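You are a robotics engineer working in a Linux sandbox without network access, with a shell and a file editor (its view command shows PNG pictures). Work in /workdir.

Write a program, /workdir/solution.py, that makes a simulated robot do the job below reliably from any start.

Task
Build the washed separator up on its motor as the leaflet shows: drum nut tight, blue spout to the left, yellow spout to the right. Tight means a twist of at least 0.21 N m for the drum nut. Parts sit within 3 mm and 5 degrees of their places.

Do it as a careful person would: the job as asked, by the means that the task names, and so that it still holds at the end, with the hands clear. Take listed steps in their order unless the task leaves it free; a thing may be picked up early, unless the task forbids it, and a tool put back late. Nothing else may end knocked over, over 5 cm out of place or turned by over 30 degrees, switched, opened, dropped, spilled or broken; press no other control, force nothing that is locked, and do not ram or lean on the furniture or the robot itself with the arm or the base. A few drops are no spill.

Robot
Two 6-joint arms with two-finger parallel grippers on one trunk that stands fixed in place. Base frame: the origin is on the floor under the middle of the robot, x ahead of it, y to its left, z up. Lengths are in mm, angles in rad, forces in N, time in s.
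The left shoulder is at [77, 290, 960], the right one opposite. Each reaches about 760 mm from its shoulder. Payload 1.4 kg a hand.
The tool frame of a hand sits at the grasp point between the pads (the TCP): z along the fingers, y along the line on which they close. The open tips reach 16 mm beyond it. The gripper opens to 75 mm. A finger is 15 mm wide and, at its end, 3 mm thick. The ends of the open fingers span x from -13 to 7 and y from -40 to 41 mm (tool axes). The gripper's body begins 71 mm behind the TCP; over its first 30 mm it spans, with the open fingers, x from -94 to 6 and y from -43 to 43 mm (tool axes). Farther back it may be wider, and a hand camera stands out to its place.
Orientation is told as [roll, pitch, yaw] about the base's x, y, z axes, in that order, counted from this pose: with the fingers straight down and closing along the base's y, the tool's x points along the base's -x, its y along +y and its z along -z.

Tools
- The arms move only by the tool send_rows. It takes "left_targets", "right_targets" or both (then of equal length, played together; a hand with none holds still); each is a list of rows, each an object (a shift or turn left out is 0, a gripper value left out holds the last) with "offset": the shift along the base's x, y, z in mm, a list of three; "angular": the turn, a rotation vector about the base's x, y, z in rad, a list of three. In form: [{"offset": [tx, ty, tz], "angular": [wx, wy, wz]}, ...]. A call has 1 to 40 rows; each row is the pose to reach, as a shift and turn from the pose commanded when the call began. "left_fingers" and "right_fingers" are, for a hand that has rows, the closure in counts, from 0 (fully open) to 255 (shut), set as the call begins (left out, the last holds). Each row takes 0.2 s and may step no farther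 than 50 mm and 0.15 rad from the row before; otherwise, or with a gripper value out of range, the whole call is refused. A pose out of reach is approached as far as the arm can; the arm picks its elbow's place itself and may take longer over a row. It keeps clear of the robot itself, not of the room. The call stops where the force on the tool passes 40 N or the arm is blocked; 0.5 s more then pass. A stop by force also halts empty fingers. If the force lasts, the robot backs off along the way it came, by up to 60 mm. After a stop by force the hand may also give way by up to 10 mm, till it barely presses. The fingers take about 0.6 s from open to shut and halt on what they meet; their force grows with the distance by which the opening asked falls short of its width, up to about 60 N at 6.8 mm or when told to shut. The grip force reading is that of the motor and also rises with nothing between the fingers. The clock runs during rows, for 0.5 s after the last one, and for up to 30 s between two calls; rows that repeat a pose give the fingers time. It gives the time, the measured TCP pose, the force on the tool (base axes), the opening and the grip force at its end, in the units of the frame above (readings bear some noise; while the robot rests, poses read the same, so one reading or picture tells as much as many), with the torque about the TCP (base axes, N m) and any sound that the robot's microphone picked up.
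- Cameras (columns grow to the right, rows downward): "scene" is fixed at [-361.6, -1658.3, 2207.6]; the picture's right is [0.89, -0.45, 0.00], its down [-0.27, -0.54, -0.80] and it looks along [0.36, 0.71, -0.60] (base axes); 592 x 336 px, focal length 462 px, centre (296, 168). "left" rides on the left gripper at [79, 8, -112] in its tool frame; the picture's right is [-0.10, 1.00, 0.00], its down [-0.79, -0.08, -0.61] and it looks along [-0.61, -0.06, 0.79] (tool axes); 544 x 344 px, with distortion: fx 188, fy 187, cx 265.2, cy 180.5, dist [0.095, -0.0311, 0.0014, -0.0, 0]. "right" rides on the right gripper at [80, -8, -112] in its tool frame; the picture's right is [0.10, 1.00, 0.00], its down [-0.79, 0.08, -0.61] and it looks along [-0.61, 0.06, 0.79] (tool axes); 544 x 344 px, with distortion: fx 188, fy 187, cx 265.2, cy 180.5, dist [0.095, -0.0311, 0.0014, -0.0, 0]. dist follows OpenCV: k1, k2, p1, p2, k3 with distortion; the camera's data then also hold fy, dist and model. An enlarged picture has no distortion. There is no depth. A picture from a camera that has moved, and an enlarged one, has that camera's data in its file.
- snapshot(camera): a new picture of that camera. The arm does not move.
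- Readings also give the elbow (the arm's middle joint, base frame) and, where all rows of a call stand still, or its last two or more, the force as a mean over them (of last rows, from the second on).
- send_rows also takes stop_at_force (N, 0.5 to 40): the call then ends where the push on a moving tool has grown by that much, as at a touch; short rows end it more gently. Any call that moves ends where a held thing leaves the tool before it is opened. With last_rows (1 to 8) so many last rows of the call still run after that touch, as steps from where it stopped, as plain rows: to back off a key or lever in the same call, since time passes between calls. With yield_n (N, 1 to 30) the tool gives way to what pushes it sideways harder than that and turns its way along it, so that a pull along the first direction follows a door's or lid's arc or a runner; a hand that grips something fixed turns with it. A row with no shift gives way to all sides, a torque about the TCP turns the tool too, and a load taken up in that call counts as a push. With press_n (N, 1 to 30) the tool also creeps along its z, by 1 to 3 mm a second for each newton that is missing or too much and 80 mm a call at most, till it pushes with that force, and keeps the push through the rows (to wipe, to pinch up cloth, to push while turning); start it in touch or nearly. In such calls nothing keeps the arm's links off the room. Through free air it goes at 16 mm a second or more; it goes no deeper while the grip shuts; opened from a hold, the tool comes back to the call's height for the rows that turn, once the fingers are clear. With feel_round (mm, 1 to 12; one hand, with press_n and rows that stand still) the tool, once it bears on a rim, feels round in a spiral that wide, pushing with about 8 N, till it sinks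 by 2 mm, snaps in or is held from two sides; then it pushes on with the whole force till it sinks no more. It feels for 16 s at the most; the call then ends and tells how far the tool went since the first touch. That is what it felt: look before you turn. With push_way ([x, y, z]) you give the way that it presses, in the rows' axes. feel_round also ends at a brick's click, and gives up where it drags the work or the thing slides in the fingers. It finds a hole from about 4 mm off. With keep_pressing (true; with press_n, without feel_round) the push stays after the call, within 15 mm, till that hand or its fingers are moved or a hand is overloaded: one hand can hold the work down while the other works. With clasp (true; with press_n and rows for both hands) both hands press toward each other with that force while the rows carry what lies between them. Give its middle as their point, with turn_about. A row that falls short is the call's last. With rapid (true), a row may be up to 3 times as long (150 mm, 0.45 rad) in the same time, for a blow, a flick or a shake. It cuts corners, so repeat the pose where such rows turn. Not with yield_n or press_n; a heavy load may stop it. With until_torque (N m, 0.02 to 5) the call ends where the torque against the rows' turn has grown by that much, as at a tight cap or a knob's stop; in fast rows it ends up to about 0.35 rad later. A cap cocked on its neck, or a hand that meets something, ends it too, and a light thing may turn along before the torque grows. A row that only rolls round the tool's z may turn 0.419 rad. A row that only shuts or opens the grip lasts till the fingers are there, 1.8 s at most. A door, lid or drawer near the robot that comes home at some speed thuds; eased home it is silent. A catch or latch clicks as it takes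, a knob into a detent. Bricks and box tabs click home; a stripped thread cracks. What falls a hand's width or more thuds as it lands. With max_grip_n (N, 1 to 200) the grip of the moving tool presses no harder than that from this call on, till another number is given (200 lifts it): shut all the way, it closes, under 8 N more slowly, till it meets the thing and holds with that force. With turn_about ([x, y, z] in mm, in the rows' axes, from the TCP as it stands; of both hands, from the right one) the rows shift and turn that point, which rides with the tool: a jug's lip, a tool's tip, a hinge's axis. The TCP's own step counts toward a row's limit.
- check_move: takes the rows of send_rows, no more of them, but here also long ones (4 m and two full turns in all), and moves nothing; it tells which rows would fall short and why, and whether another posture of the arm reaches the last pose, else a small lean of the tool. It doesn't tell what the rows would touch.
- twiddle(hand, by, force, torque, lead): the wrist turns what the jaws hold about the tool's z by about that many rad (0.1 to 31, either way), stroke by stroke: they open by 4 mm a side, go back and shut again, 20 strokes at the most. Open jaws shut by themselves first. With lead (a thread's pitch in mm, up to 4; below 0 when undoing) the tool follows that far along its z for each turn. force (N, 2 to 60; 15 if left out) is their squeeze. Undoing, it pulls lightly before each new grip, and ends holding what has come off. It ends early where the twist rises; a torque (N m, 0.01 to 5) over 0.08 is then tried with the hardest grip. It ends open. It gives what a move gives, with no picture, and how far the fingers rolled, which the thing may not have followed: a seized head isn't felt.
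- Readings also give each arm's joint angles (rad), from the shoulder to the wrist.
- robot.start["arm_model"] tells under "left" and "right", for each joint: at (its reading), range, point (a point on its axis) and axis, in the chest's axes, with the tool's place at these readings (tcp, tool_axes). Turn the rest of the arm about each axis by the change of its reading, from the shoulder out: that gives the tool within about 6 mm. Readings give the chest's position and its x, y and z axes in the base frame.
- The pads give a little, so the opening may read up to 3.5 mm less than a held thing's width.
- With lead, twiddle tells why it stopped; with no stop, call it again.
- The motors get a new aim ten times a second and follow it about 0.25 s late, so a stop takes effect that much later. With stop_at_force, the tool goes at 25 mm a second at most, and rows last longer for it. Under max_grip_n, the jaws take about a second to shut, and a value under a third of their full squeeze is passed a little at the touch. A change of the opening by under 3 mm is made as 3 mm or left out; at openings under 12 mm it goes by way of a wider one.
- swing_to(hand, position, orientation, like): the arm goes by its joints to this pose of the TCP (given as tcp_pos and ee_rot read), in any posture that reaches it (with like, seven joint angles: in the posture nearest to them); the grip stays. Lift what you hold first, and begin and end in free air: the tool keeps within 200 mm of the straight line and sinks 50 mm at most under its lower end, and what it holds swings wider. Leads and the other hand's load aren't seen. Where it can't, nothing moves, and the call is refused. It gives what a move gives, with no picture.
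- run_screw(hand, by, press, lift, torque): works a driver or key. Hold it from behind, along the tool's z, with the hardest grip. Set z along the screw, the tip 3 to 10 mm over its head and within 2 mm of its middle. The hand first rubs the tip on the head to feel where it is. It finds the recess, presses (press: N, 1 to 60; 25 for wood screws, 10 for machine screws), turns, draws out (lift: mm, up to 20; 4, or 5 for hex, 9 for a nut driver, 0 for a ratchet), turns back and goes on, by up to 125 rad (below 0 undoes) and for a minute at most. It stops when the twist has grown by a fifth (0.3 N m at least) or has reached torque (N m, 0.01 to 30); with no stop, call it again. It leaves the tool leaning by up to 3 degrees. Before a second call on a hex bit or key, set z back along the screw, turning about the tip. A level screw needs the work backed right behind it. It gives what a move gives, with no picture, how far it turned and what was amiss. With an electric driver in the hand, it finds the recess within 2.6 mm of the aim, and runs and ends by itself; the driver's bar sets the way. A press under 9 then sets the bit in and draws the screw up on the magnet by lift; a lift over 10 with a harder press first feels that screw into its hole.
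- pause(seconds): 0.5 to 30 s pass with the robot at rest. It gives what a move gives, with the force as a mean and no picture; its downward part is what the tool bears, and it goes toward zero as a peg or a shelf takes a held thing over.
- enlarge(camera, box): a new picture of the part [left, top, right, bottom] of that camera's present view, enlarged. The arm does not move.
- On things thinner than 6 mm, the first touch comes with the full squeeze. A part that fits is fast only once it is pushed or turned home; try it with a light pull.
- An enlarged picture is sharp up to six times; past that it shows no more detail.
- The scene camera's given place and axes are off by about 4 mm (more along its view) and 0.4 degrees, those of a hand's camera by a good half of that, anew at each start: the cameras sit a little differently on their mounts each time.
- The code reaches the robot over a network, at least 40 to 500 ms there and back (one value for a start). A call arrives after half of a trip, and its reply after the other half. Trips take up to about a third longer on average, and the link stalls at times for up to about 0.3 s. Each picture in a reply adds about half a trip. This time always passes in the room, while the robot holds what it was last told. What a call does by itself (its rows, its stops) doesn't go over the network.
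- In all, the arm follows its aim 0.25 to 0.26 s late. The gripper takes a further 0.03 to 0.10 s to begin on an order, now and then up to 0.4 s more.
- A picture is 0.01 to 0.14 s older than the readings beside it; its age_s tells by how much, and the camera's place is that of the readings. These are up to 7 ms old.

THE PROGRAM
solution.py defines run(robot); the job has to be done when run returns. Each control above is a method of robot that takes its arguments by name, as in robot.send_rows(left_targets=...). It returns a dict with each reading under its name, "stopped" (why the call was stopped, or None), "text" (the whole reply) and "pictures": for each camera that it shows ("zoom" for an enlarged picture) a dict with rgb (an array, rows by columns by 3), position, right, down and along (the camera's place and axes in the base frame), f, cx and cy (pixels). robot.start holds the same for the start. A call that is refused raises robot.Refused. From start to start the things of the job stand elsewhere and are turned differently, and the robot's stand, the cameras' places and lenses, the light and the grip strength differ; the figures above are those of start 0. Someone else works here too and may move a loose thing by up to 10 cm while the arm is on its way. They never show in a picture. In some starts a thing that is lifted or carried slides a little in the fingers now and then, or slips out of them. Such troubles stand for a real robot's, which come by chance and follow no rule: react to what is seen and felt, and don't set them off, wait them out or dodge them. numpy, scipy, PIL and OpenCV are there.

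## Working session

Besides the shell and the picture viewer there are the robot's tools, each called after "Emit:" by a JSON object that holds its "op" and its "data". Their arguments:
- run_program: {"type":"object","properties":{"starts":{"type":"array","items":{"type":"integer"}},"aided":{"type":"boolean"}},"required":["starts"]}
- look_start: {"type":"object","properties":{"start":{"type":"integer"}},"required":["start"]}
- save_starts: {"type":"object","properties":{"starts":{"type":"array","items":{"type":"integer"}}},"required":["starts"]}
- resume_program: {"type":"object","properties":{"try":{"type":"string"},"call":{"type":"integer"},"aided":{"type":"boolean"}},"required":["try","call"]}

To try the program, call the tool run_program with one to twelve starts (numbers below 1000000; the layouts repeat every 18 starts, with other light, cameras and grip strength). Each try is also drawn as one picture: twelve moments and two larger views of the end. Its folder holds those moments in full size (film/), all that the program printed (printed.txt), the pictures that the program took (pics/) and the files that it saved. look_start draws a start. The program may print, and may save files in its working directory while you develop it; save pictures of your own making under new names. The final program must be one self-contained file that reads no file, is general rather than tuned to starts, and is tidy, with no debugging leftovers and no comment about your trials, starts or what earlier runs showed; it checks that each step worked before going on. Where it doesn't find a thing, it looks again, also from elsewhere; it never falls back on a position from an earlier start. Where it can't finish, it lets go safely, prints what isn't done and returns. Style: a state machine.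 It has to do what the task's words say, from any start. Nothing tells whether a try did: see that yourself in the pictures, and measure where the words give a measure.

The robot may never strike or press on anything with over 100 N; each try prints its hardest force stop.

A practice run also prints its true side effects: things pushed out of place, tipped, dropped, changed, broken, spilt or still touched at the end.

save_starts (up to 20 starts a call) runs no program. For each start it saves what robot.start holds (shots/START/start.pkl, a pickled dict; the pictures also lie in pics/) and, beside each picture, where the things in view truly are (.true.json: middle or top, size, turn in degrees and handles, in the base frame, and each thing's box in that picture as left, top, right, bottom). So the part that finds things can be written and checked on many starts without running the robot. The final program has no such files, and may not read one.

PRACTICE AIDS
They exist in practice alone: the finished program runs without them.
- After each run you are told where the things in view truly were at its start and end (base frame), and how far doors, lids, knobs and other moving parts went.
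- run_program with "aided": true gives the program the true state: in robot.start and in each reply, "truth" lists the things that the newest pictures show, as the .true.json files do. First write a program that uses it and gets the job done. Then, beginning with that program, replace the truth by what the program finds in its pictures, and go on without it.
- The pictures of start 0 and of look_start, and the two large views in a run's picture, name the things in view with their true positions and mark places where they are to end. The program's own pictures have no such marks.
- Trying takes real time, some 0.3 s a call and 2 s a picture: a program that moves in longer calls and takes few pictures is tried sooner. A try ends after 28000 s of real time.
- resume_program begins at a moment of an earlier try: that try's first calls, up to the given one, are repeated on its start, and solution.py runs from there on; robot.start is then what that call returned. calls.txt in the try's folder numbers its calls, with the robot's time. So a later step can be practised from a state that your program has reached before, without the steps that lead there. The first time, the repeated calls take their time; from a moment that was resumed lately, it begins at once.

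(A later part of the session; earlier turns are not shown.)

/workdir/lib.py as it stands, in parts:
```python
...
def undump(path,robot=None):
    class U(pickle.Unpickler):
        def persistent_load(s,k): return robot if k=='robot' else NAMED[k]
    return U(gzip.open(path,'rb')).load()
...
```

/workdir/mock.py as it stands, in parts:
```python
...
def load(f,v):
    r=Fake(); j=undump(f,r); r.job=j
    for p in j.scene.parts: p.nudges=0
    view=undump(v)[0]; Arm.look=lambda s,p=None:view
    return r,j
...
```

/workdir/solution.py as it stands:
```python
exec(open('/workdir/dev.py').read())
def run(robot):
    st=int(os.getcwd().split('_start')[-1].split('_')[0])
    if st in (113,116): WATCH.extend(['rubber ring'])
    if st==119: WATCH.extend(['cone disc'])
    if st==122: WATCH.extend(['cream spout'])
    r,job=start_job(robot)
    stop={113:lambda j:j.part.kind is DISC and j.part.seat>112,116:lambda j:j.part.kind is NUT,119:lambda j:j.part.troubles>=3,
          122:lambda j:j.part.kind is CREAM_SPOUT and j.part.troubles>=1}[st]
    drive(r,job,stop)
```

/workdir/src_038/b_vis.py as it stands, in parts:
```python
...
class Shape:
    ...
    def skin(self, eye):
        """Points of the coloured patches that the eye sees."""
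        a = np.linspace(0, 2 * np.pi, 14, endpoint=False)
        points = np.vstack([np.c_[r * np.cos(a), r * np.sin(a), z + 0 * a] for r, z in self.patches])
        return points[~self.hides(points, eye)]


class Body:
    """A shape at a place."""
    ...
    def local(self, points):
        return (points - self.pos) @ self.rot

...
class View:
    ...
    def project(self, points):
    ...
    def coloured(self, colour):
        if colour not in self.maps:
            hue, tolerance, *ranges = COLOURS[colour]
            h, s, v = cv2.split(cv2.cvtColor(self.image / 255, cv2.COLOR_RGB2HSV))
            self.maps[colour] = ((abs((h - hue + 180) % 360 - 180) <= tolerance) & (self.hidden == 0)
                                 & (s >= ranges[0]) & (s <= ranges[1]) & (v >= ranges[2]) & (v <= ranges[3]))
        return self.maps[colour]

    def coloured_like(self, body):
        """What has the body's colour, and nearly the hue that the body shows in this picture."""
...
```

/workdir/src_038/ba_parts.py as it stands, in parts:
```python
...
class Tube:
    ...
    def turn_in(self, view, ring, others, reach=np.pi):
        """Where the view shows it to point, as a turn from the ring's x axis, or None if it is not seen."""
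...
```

Emit:
{"op": "run_program", "data": {"starts": [113,116,119,122], "aided": true}}

```text
start 113: the program ran to its end; ended at 259 s after 147 calls; force stops 0; side effects: none; picture: runs/039_start113/film.png
truly, at the start (base frame, mm): drum base middle [331.0, 241.0, 771.0], turned -1.0 degrees; rubber ring middle [521.0, -214.0, 752.0], turned -92.0 degrees; cone disc middle [444.0, 53.0, 758.0], turned -92.0 degrees; cone disc middle [441.0, -35.0, 758.0], turned -92.0 degrees; cone disc middle [437.0, -123.0, 758.0], turned -92.0 degrees; cone disc middle [433.0, -211.0, 758.0], turned -92.0 degrees; cone disc middle [532.0, 49.0, 758.0], turned -92.0 degrees; cone disc middle [528.0, -38.0, 758.0], turned -92.0 degrees; dividing disc middle [525.0, -126.0, 763.0], turned -92.0 degrees; drum cover middle [208.0, 65.0, 754.0], turned -139.0 degrees; skim milk spout middle [313.0, 405.0, 747.0], turned 91.0 degrees; cream spout middle [504.0, 386.0, 755.0], turned -179.0 degrees; float chamber middle [317.0, 591.0, 751.0], turned 105.0 degrees; float middle [326.0, 25.0, 741.0], turned 101.0 degrees; milk bowl middle [565.0, 612.0, 769.0], turned -164.0 degrees; milk plug middle [339.0, -207.0, 780.0], turned -70.0 degrees
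truly, at the end (base frame, mm): drum base middle [445.0, 200.0, 858.0], turned -1.0 degrees; rubber ring middle [445.0, 199.0, 837.0], turned -56.0 degrees; cone disc middle [444.0, 53.0, 758.0], turned -92.0 degrees; cone disc middle [440.0, -35.0, 758.0], turned -92.0 degrees; cone disc middle [436.0, -123.0, 758.0], turned -92.0 degrees; cone disc middle [445.0, 200.0, 848.0], turned -41.0 degrees; cone disc middle [532.0, 50.0, 758.0], turned -92.0 degrees; cone disc middle [445.0, 200.0, 845.0], turned -70.0 degrees; dividing disc middle [524.0, -126.0, 763.0], turned -92.0 degrees; drum cover middle [208.0, 65.0, 754.0], turned -139.0 degrees; skim milk spout middle [313.0, 405.0, 747.0], turned 91.0 degrees; cream spout middle [504.0, 386.0, 755.0], turned -179.0 degrees; float chamber middle [317.0, 591.0, 751.0], turned 105.0 degrees; float middle [326.0, 25.0, 741.0], turned 101.0 degrees; milk bowl middle [565.0, 612.0, 769.0], turned -164.0 degrees; milk plug middle [339.0, -207.0, 780.0], turned -70.0 degrees
ended in approach cone disc 147 calls

start 116: the program ran to its end; ended at 491 s after 298 calls; force stops 0; side effects: none; picture: runs/039_start116/film.png
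truly, at the start (base frame, mm): drum base middle [366.0, 181.0, 771.0], turned 87.0 degrees; rubber ring middle [557.0, -294.0, 752.0], turned -92.0 degrees; cone disc middle [477.0, -28.0, 758.0], turned -92.0 degrees; cone disc middle [475.0, -116.0, 758.0], turned -92.0 degrees; cone disc middle [472.0, -204.0, 758.0], turned -92.0 degrees; cone disc middle [469.0, -291.0, 758.0], turned -92.0 degrees; cone disc middle [565.0, -30.0, 758.0], turned -92.0 degrees; cone disc middle [563.0, -118.0, 758.0], turned -92.0 degrees; dividing disc middle [560.0, -206.0, 763.0], turned -92.0 degrees; drum cover middle [362.0, 68.0, 754.0], turned -97.0 degrees; skim milk spout middle [384.0, 354.0, 747.0], turned 99.0 degrees; cream spout middle [582.0, 280.0, 755.0], turned 178.0 degrees; float chamber middle [427.0, 547.0, 751.0], turned -104.0 degrees; float middle [318.0, -317.0, 741.0], turned -157.0 degrees; milk bowl middle [646.0, 483.0, 769.0], turned 55.0 degrees; milk plug middle [354.0, -191.0, 780.0], turned -85.0 degrees
truly, at the end (base frame, mm): drum base middle [545.0, 150.0, 858.0], turned 96.0 degrees; rubber ring middle [545.0, 150.0, 837.0], turned -73.0 degrees; cone disc middle [545.0, 150.0, 857.0], turned -69.0 degrees; cone disc middle [545.0, 150.0, 854.0], turned -61.0 degrees; cone disc middle [545.0, 149.0, 845.0], turned -76.0 degrees; cone disc middle [544.0, 150.0, 848.0], turned -84.0 degrees; dividing disc middle [545.0, 150.0, 868.0], turned -62.0 degrees; drum cover middle [545.0, 150.0, 863.0], turned -74.0 degrees; skim milk spout middle [384.0, 354.0, 747.0], turned 99.0 degrees; cream spout middle [582.0, 280.0, 755.0], turned 178.0 degrees; float chamber middle [427.0, 547.0, 751.0], turned -104.0 degrees; float middle [318.0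, -317.0, 741.0], turned -157.0 degrees; milk bowl middle [646.0, 483.0, 769.0], turned 55.0 degrees; milk plug middle [354.0, -191.0, 780.0], turned -85.0 degrees; drum nut middle [470.0, 52.0, 735.0], turned -5.0 degrees; drying board middle [517.0, -161.0, 750.0], turned -92.0 degrees
ended in approach drum nut 298 calls

start 119: the program ran to its end; ended at 1228 s after 652 calls; force stops 0; side effects: none; picture: runs/039_start119/film.png
truly, at the start (base frame, mm): drum base middle [405.0, 140.0, 771.0], turned -128.0 degrees; rubber ring middle [619.0, -324.0, 752.0], turned -87.0 degrees; cone disc middle [515.0, -66.0, 758.0], turned -87.0 degrees; cone disc middle [521.0, -154.0, 758.0], turned -87.0 degrees; cone disc middle [526.0, -241.0, 758.0], turned -87.0 degrees; cone disc middle [531.0, -329.0, 758.0], turned -87.0 degrees; cone disc middle [603.0, -60.0, 758.0], turned -87.0 degrees; cone disc middle [608.0, -148.0, 758.0], turned -87.0 degrees; dividing disc middle [614.0, -236.0, 763.0], turned -87.0 degrees; drum cover middle [400.0, 9.0, 754.0], turned 108.0 degrees; skim milk spout middle [412.0, 325.0, 747.0], turned 72.0 degrees; cream spout middle [626.0, 272.0, 755.0], turned -27.0 degrees; float chamber middle [470.0, 529.0, 751.0], turned -83.0 degrees; float middle [397.0, -353.0, 741.0], turned 179.0 degrees; milk bowl middle [664.0, 538.0, 769.0], turned -13.0 degrees; milk plug middle [318.0, -281.0, 780.0], turned -94.0 degrees
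truly, at the end (base frame, mm): drum base middle [545.0, 100.0, 858.0], turned -129.0 degrees; drum cover middle [544.0, 99.0, 863.0], turned 123.0 degrees; skim milk spout middle [544.0, 139.0, 846.0], turned 91.0 degrees; cream spout middle [546.0, 61.0, 882.0], turned -89.0 degrees; float chamber middle [546.0, 99.0, 922.0], turned -110.0 degrees; milk bowl middle [547.0, 99.0, 974.0], turned -75.0 degrees; milk plug middle [547.0, 99.0, 985.0], turned -49.0 degrees; drum nut middle [545.0, 100.0, 893.0], turned -154.0 degrees; plug stand middle [318.0, -281.0, 742.0], turned -94.0 degrees
Trouble in state carry: the arm was stopped: stopped in row 10 (left hand): the held thing left the tool; the commanded pose is now the measured one
The separator is built.
ended in None milk plug 652 calls

start 122: the program ran to its end; ended at 823 s after 496 calls; force stops 0; side effects: none; picture: runs/039_start122/film.png
truly, at the start (base frame, mm): drum base middle [359.0, 130.0, 771.0], turned 118.0 degrees; rubber ring middle [562.0, -288.0, 752.0], turned -93.0 degrees; cone disc middle [490.0, -20.0, 758.0], turned -93.0 degrees; cone disc middle [485.0, -108.0, 758.0], turned -93.0 degrees; cone disc middle [480.0, -195.0, 758.0], turned -93.0 degrees; cone disc middle [475.0, -283.0, 758.0], turned -93.0 degrees; cone disc middle [578.0, -25.0, 758.0], turned -93.0 degrees; cone disc middle [573.0, -113.0, 758.0], turned -93.0 degrees; dividing disc middle [568.0, -200.0, 763.0], turned -93.0 degrees; drum cover middle [324.0, -25.0, 754.0], turned -161.0 degrees; skim milk spout middle [375.0, 354.0, 747.0], turned 90.0 degrees; cream spout middle [644.0, 367.0, 755.0], turned -13.0 degrees; float chamber middle [394.0, 532.0, 751.0],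 turned -176.0 degrees; float middle [354.0, -146.0, 741.0], turned -154.0 degrees; milk bowl middle [590.0, 592.0, 769.0], turned -144.0 degrees; milk plug middle [376.0, -235.0, 780.0], turned -95.0 degrees
truly, at the end (base frame, mm): drum base middle [545.0, 150.0, 858.0], turned 127.0 degrees; drum cover middle [545.0, 150.0, 863.0], turned -122.0 degrees; skim milk spout middle [545.0, 188.0, 846.0], turned 89.0 degrees; cream spout middle [545.0, 109.0, 882.0], turned -90.0 degrees; float chamber middle [394.0, 532.0, 751.0], turned -176.0 degrees; float middle [354.0, -146.0, 741.0], turned -154.0 degrees; milk bowl middle [590.0, 592.0, 769.0], turned -144.0 degrees; milk plug middle [376.0, -235.0, 780.0], turned -95.0 degrees; drum nut middle [545.0, 150.0, 893.0], turned -166.0 degrees; drying board middle [526.0, -154.0, 750.0], turned -93.0 degrees; plug stand middle [376.0, -235.0, 742.0], turned -95.0 degrees; leaflet middle [827.0, -115.0, 863.0], turned -91.0 degrees
Trouble in state grasp: the blue spout is not in the hand
Trouble in state check: the tube of the yellow spout is not to be seen
ended in recover yellow spout 496 calls
```

```bash
cd /workdir; cp final_035.py solution.py; tail -32 runs/039_start122/log.txt | grep -v "  T " | cut -c1-190; ls runs/039_start122/v | tail -16; ls runs/038_start113/pics | wc -l; ls runs/038_start113/pics | head -90 | tr '\n' ' '; head -5 runs/038_start113/calls.txt | cut -c1-200
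```

```text
[479 789s]     send_rows l 1 {'left_fingers': 187} -> [492.5, 131.4, 912.6] F [0.1, -0.3, 0.5] M [-0.01, -0.02, -0.01] open 19.5 0.0   left joints allow a turn about the tool's z of: [1.222,
[480 791s]     send_rows l 5  -> [493.5, 129.4, 945.9] F [0.6, 0.2, 0.1] M [0.03, -0.05, -0.01] open 19.5 0.1   left joints allow a turn about the tool's z of: [1.222, -2.967]
[480 791s] == check yellow spout believed [544.1 152.  856.5] true [545.0, 109.0, 882.0] z[857.0, 907.0] tilt 0 yaw -90.0
[481 791s]   fit CREAM_SPOUT sup 0.91 col 1.00 n 407 at [543.9 151.7 857. ] d [-0.2 -0.3  0.5] tilt [0.2 0.3] sd [0.09 0.07 0.08]
[481 791s]   fit STACK sup 0.77 col 0.33 n 352 at [543.6 152.9 730.1] d [-0.5  0.9  0.2] tilt [0.1 0.1] sd [0.26 0.27 0.17]
[482 794s]     send_rows l 9  -> [506.9, 102.3, 1012.0] F [-0.9, 0.1, -0.5] M [-0.04, 0.0, 0.0] open 19.5 0.0   left joints allow a turn about the tool's z of: [2.094, -2.094]
[483 794s]   fit CREAM_SPOUT sup 0.88 col 0.93 n 414 at [543.5 150.5 857.1] d [-0.5 -1.1  0.1] tilt [ 0. -0.] sd [0.11 0.07 0.1 ]
[484 796s]     send_rows l 5  -> [500.9, 88.9, 1012.3] F [-3.5, 0.9, -1.5] M [-0.03, -0.02, -0.02] open 19.5 0.1   left joints allow a turn about the tool's z of: [2.443, -1.745]
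[485 796s]   fit CREAM_SPOUT sup 0.86 col 0.96 n 405 at [543.5 150.1 857.1] d [-0.5 -1.5  0.1] tilt [-0.  -0.1] sd [0.12 0.09 0.12]
[486 800s]     send_rows l 15  -> [312.1, 475.3, 1034.3] F [0.8, 0.6, 0.8] M [0.01, 0.0, -0.01] open 19.5 0.0   left joints allow a turn about the tool's z of: [2.094, -2.094]
[487 804s]     send_rows r 19  -> [492.0, 38.3, 1002.1] F [1.5, 1.3, 1.4] M [-0.02, -0.01, 0.02] open 75.0 0.1   right joints allow a turn about the tool's z of: [1.92, -2.094]
[488 804s]   fit CREAM_SPOUT sup 0.84 col 0.82 n 410 at [543.9 150.2 857.7] d [-0.  -1.4  0.7] tilt [ 0. -0.] sd [0.12 0.18 0.11]
[489 806s]     send_rows r 6  -> [511.6, 8.9, 989.5] F [-0.3, 0.4, 0.5] M [0.01, 0.0, -0.01] open 75.0 0.1   right joints allow a turn about the tool's z of: [2.443, -1.571]
[490 806s]   fit CREAM_SPOUT sup 0.84 col 0.96 n 410 at [544.6 148.7 857.8] d [ 0.7 -3.   0.8] tilt [-0.  -0.1] sd [0.1  0.24 0.11]
[491 811s]     send_rows r 19  -> [306.4, -473.0, 1032.6] F [-0.3, 0.2, 0.4] M [-0.05, 0.0, 0.04] open 75.0 0.0   right joints allow a turn about the tool's z of: [2.094, -2.269]
[492 814s]     send_rows l 15  -> [514.2, 126.1, 1010.7] F [-0.4, 0.7, 0.0] M [0.01, 0.05, 0.04] open 19.5 0.1   left joints allow a turn about the tool's z of: [1.571, -2.618]
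[493 814s]   fit CREAM_SPOUT sup 0.90 col 0.95 n 331 at [543.5 150.3 856.7] d [-0.4 -1.4 -0.3] tilt [0.1 0.3] sd [0.13 0.13 0.13]
[494 818s]     send_rows l 15  -> [312.1, 474.6, 1036.4] F [0.6, 0.4, 0.4] M [0.02, 0.01, -0.01] open 19.5 0.0   left joints allow a turn about the tool's z of: [2.094, -2.094]
[495 823s]     send_rows r 19  -> [465.4, 63.5, 993.3] F [1.1, 1.1, -0.1] M [-0.01, 0.01, 0.0] open 75.0 0.0   right joints allow a turn about the tool's z of: [1.396, -2.618]
[496 823s]   fit CREAM_SPOUT sup 0.84 col 0.93 n 360 at [544.1 150.6 857.4] d [ 0.1 -1.1  0.5] tilt [ 0.2 -0.1] sd [0.21 0.17 0.13]
[496 823s] TROUBLE the tube of the yellow spout is not to be seen
0469.jpg
0469.pkl
0481.jpg
0481.pkl
0483.jpg
0483.pkl
0485.jpg
0485.pkl
0488.jpg
0488.pkl
0490.jpg
0490.pkl
0493.jpg
0493.pkl
0496.jpg
0496.pkl
280
000_left.json 000_left.png 000_right.json 000_right.png 000_scene.json 000_scene.png 003_left.json 003_left.png 006_left.json 006_left.png 007_zoom.json 007_zoom.png 012_right.json 012_right.png 013_zoom.json 013_zoom.png 015_right.json 015_right.png 016_zoom.json 016_zoom.png 019_zoom.json 019_zoom.png 022_zoom.json 022_zoom.png 024_zoom.json 024_zoom.png 027_zoom.json 027_zoom.png 031_zoom.json 031_zoom.png 034_zoom.json 034_zoom.png 036_zoom.json 036_zoom.png 039_zoom.json 039_zoom.png 043_right.json 043_right.png 044_zoom.json 044_zoom.png 045_zoom.json 045_zoom.png 046_zoom.json 046_zoom.png 047_zoom.json 047_zoom.png 048_zoom.json 048_zoom.png 050_zoom.json 050_zoom.png 051_zoom.json 051_zoom.png 052_zoom.json 052_zoom.png 053_zoom.json 053_zoom.png 054_zoom.json 054_zoom.png 056_zoom.json 056_zoom.png 057_zoom.json 057_zoom.png 058_zoom.json 058_zoom.png 059_zoom.json 059_zoom.png 060_zoom.json 060_zoom.png 061_zoom.json 061_zoom.png 062_zoom.json 062_zoom.png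 065_right.json 065_right.png 066_zoom.json 066_zoom.png 067_zoom.json 067_zoom.png 068_zoom.json 068_zoom.png 070_zoom.json 070_zoom.png 071_zoom.json 071_zoom.png 075_left.json 075_left.png 076_zoom.json 076_zoom.png 079_zoom.json 079_zoom.png 1 2.4 s send_rows
2 4.8 s send_rows
3 5.3 s snapshot
4 8.3 s send_rows
5 8.8 s snapshot
```

```bash
cd /workdir; python3 mont.py v/a.png 3 1 $(ls runs/039_start122/v/*.jpg | tail -6); cat mont.py
```

```text
import sys,cv2,numpy as np
# mont.py out cols scale files...
out,cols,sc=sys.argv[1],int(sys.argv[2]),float(sys.argv[3])
ims=[]
for f in sys.argv[4:]:
    im=cv2.imread(f)
    if im is None: print('missing',f); continue
    if sc!=1: im=cv2.resize(im,None,fx=sc,fy=sc,interpolation=cv2.INTER_AREA if sc<1 else cv2.INTER_CUBIC)
    cv2.putText(im,f.split('/')[-1][:-4][-30:],(3,13),0,0.45,(0,255,255),1)
    ims.append(im)
H=max(i.shape[0] for i in ims);W=max(i.shape[1] for i in ims)
rows=(len(ims)+cols-1)//cols
M=np.zeros((rows*H,cols*W,3),np.uint8)
for k,i in enumerate(ims): M[k//cols*H:k//cols*H+i.shape[0],k%cols*W:k%cols*W+i.shape[1]]=i
cv2.imwrite(out,M)
```

View /workdir/v/a.png

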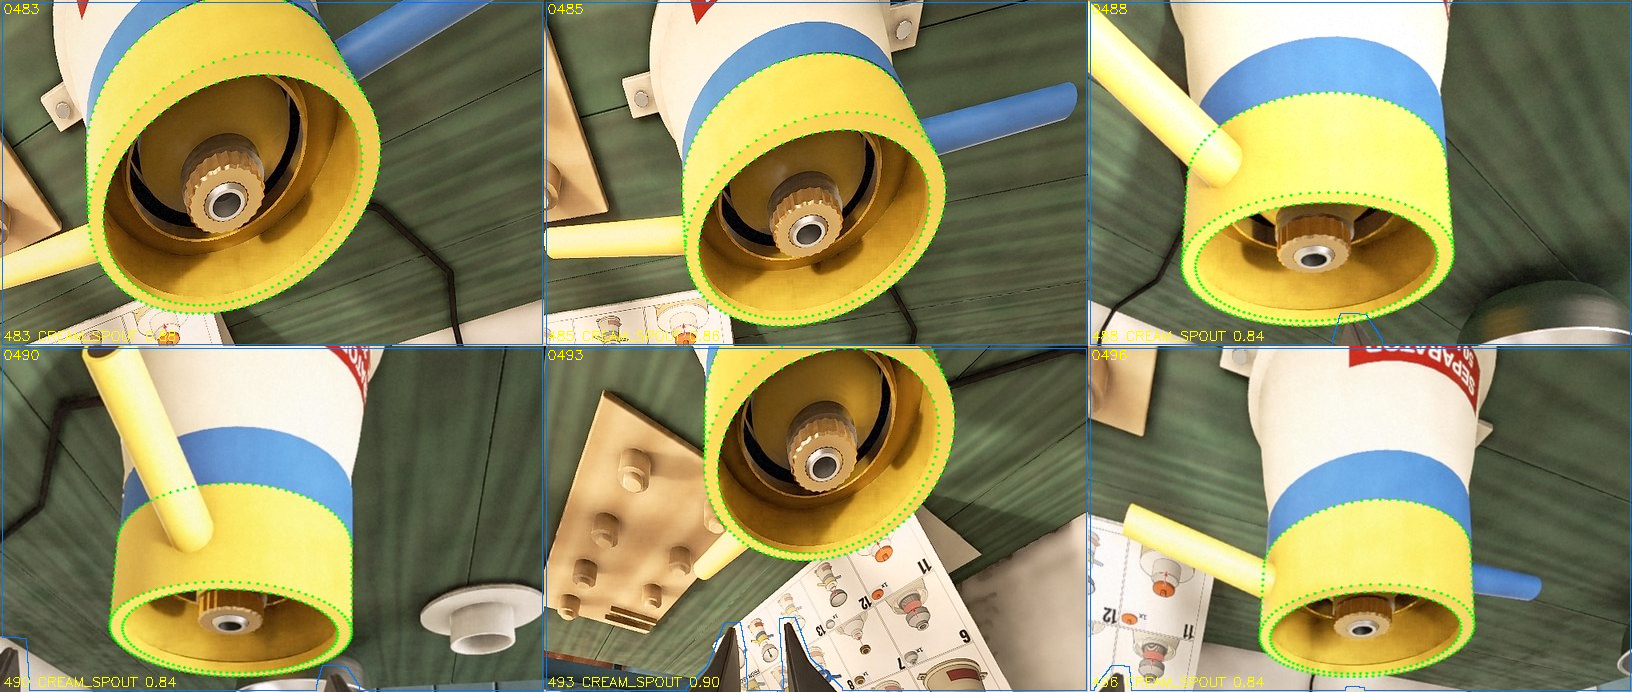

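```bash
cd /workdir; cat > tu.py <<'E'
exec(open('/workdir/lib.py').read())
for n in (481,483,485,488,490,493,496):
    view,fits=undump(f'runs/039_start122/v/{n:04d}.pkl'); fit,guess,_,others=fits[0]
    ring=Body(fit.shape,fit.pos,guess.rot); t=CREAM_SPOUT.tube
    pts=ring.pos+t.line@ring.rot.T; px=view.project(pts)
    hsv=cv2.cvtColor(view.image/255,cv2.COLOR_RGB2HSV)
    own=view.project(ring.pos+ring.shape.skin(ring.local(view.eye))@ring.rot.T)
    print(n,t.turn_in(view,ring,others,0.5),'shown',(view.at(view.hidden,px)==0).sum(),'col',view.at(view.coloured('yellow'),px).sum(),'like',view.at(view.coloured_like(ring),px).sum(),'tube hsv',np.median(view.at(hsv,px),0),'ring',np.percentile(view.at(hsv,own),(25,75),axis=0).ravel(), 'like share',view.coloured_like(ring).mean().round(2))
E
python3 tu.py
```

```text
481 None shown 4 col 4 like 0 tube hsv [31.42  0.51  0.37] ring [39.59  0.72  0.7  45.84  0.82  0.99] like share 0.23
483 None shown 18 col 0 like 0 tube hsv [50.4   0.35  0.97] ring [42.78  0.73  0.88 46.08  0.8   0.97] like share 0.19
485 None shown 20 col 0 like 0 tube hsv [50.5   0.32  1.  ] ring [43.71  0.72  0.92 47.59  0.8   1.  ] like share 0.16
488 None shown 17 col 0 like 0 tube hsv [60.02  0.23  1.  ] ring [48.88  0.62  0.99 57.27  0.75  1.  ] like share 0.11
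490 None shown 20 col 0 like 0 tube hsv [58.29  0.39  0.98] ring [45.32  0.64  0.9  49.85  0.75  0.98] like share 0.15
493 None shown 20 col 3 like 3 tube hsv [50.27  0.32  1.  ] ring [41.84  0.72  0.88 45.91  0.83  0.99] like share 0.09
496 None shown 20 col 0 like 0 tube hsv [55.83  0.2   0.99] ring [45.75  0.61  0.89 51.56  0.73  0.98] like share 0.12
```

```bash
cd /workdir; ls runs/038_start113/pics/*.png | sed 's/.*\///;s/.png//' | sed -n 44,80p | tr '\n' ' '; echo; ls runs/038_start116/pics/*.png | sed 's/.*\///;s/.png//' | sed -n 44,90p | tr '\n' ' '; echo; ls runs/038_start119/pics/*.png | sed 's/.*\///;s/.png//' | sed -n 50,100p | tr '\n' ' '; echo; python3 - <<'E'
import json,glob,os
for st in (113,116,119):
    print(st,end=': ')
    for f in sorted(glob.glob(f'/workdir/runs/038_start{st}/pics/*.json'))[44:84]:
        j=json.load(open(f)); print(os.path.basename(f)[:5],[round(x) for x in j['position']],end='; ')
    print()
E
```

```text
076_zoom 079_zoom 082_zoom 088_zoom 098_zoom 102_zoom 104_zoom 112_zoom 120_zoom 125_zoom 127_zoom 134_zoom 143_zoom 146_zoom 148_zoom 158_zoom 168_zoom 170_zoom 172_zoom 179_zoom 188_zoom 191_zoom 193_zoom 204_zoom 213_zoom 215_zoom 217_zoom 228_zoom 237_zoom 239_zoom 241_zoom 248_zoom 256_zoom 258_zoom 260_zoom 266_zoom 274_zoom 
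075_zoom 079_left 080_zoom 081_zoom 084_left 088_right 089_zoom 091_right 095_left 096_zoom 099_zoom 101_zoom 107_zoom 120_zoom 124_zoom 126_zoom 133_zoom 152_zoom 156_zoom 158_zoom 170_zoom 180_zoom 182_zoom 184_zoom 195_zoom 204_zoom 207_zoom 209_zoom 217_zoom 225_zoom 226_zoom 229_zoom 231_zoom 241_zoom 249_zoom 252_zoom 254_zoom 265_zoom 266_zoom 279_zoom 282_zoom 284_zoom 293_zoom 294_zoom 305_zoom 307_zoom 309_zoom 
090_right 091_right 092_zoom 096_left 097_zoom 100_zoom 102_zoom 113_zoom 124_zoom 128_zoom 130_zoom 138_zoom 147_zoom 151_zoom 154_zoom 166_zoom 169_zoom 171_zoom 173_zoom 175_zoom 184_zoom 197_zoom 200_zoom 202_zoom 210_right 211_zoom 214_zoom 216_zoom 223_right 225_zoom 226_zoom 228_right 229_zoom 231_right 232_zoom 233_zoom 235_right 236_zoom 238_zoom 240_right 241_zoom 242_zoom 245_left 246_zoom 247_zoom 250_left 251_zoom 254_right 255_zoom 256_zoom 258_right 
113: 079_z [246, 271, 977]; 082_z [246, 270, 938]; 088_z [362, 230, 1025]; 098_z [361, 229, 1037]; 102_z [396, -290, 828]; 104_z [396, -289, 790]; 112_z [395, 58, 954]; 120_z [396, 60, 943]; 125_z [373, 107, 934]; 127_z [373, 105, 897]; 134_z [363, 228, 1030]; 143_z [361, 230, 1025]; 146_z [392, -76, 855]; 148_z [390, -77, 814]; 158_z [315, 240, 946]; 168_z [318, 242, 946]; 170_z [432, 47, 884]; 172_z [433, 46, 844]; 179_z [327, 238, 979]; 188_z [327, 240, 975]; 191_z [374, 48, 920]; 193_z [372, 49, 880]; 204_z [351, 232, 1022]; 213_z [349, 233, 1011]; 215_z [434, 100, 909]; 217_z [434, 99, 871]; 228_z [340, 233, 1006]; 237_z [340, 237, 1004]; 239_z [358, -27, 896]; 241_z [356, -27, 857]; 248_z [332, 237, 994]; 256_z [332, 238, 986]; 258_z [421, -34, 863]; 260_z [422, -35, 825]; 266_z [316, 241, 977]; 274_z [319, 241, 946]; 276_z [131, 108, 947]; 280_l [173, 168, 1032]; 281_z [173, 168, 1032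]; 284_z [320, -37, 845]; 
116: 079_l [324, 177, 1101]; 080_z [324, 177, 1101]; 081_z [324, 177, 1101]; 084_l [233, 203, 1109]; 088_r [240, -374, 1103]; 089_z [240, -374, 1103]; 091_r [324, -422, 1091]; 095_l [245, 373, 1109]; 096_z [245, 373, 1109]; 099_z [263, 240, 946]; 101_z [264, 241, 908]; 107_z [433, 196, 994]; 120_z [442, 192, 1010]; 124_z [430, -371, 834]; 126_z [428, -373, 795]; 133_z [451, 39, 954]; 152_z [453, 37, 953]; 156_z [446, -51, 849]; 158_z [450, -53, 813]; 170_z [414, 201, 942]; 180_z [413, 198, 930]; 182_z [459, 49, 875]; 184_z [459, 50, 836]; 195_z [422, 200, 969]; 204_z [423, 200, 964]; 207_z [394, 60, 900]; 209_z [395, 60, 864]; 217_z [438, 194, 1003]; 225_z [439, 194, 995]; 226_z [439, 194, 995]; 229_z [399, -9, 884]; 231_z [398, -8, 845]; 241_z [428, 197, 984]; 249_z [424, 197, 974]; 252_z [403, -79, 845]; 254_z [402, -78, 804]; 265_z [412, 202, 941]; 266_z [412, 202, 941]; 279_z [412, 196, 933]; 282_z [330, -260, 847]; 
119: 080_l [221, 196, 1107]; 081_z [221, 196, 1107]; 082_z [221, 196, 1107]; 087_r [240, -378, 1108]; 088_z [240, -378, 1108]; 090_r [326, -424, 1094]; 091_r [326, -424, 1094]; 092_z [326, -424, 1094]; 096_l [244, 364, 1108]; 097_z [244, 364, 1108]; 100_z [301, 190, 945]; 102_z [298, 190, 906]; 113_z [435, 149, 992]; 124_z [446, 148, 1013]; 128_z [491, -359, 843]; 130_z [485, -368, 806]; 138_z [466, -14, 960]; 147_z [458, -14, 951]; 151_z [487, 225, 960]; 154_z [488, 222, 903]; 166_z [479, 222, 950]; 169_z [440, 152, 993]; 171_z [430, 98, 994]; 173_z [484, 14, 844]; 175_z [483, 9, 807]; 184_z [418, 158, 934]; 197_z [420, 158, 933]; 200_z [403, -296, 846]; 202_z [398, -305, 810]; 210_r [400, -347, 1019]; 211_z [400, -347, 1019]; 214_z [419, -414, 843]; 216_z [419, -410, 809]; 223_r [394, -340, 1020]; 225_z [395, -340, 1020]; 226_z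 [395, -340, 1020]; 228_r [428, -419, 1022]; 229_z [428, -419, 1022]; 231_r [412, -258, 1018]; 232_z [412, -258, 1018]; 
```

```bash
cd /workdir; A=runs/038_start113/pics; B=runs/038_start116/pics; C=runs/038_start119/pics; python3 mont.py v/a.png 3 1 $A/112_zoom.png $A/120_zoom.png $A/143_zoom.png $B/133_zoom.png $B/152_zoom.png $B/180_zoom.png $C/200_zoom.png $C/202_zoom.png $C/211_zoom.png $C/214_zoom.png $C/216_zoom.png $C/223_right.png; sed -n 112,121p runs/038_start113/calls.txt | tr '\n' ';'; echo; sed -n 133,153p runs/038_start116/calls.txt | tr '\n' ';'; echo;  sed -n 198,224p runs/038_start119/calls.txt | tr '\n' ';'
```

```text
112 197.9 s send_rows;113 199.3 s send_rows;114 201.9 s send_rows;115 202.4 s enlarge;116 207.2 s send_rows;117 207.7 s enlarge;118 210.1 s send_rows;119 210.7 s enlarge;120 213.2 s send_rows;121 214.5 s send_rows;
133 205.6 s send_rows;134 206.9 s send_rows;135 208.1 s send_rows;136 209.3 s send_rows;137 210.5 s send_rows;138 213.7 s send_rows;139 215.7 s send_rows;140 219.3 s send_rows;141 219.6 s enlarge;142 221.5 s send_rows;143 223.1 s send_rows;144 224.4 s send_rows;145 225.6 s send_rows;146 227.5 s send_rows;147 229.8 s send_rows;148 231.0 s send_rows;149 233.4 s send_rows;150 233.7 s enlarge;151 237.1 s send_rows;152 237.4 s enlarge;153 239.6 s send_rows;
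198 330.3 s send_rows;199 330.6 s snapshot;200 331.9 s enlarge;201 332.6 s enlarge;202 335.0 s send_rows;203 335.4 s snapshot;204 336.7 s enlarge;205 337.4 s enlarge;206 341.3 s send_rows;207 344.8 s send_rows;208 345.2 s snapshot;209 346.4 s enlarge;210 347.1 s enlarge;211 349.5 s send_rows;212 349.9 s snapshot;213 351.0 s enlarge;214 354.8 s send_rows;215 356.9 s send_rows;216 357.3 s snapshot;217 358.5 s enlarge;218 359.2 s enlarge;219 361.5 s send_rows;220 361.9 s snapshot;221 363.0 s enlarge;222 363.7 s enlarge;223 366.2 s send_rows;224 368.2 s send_rows;
```

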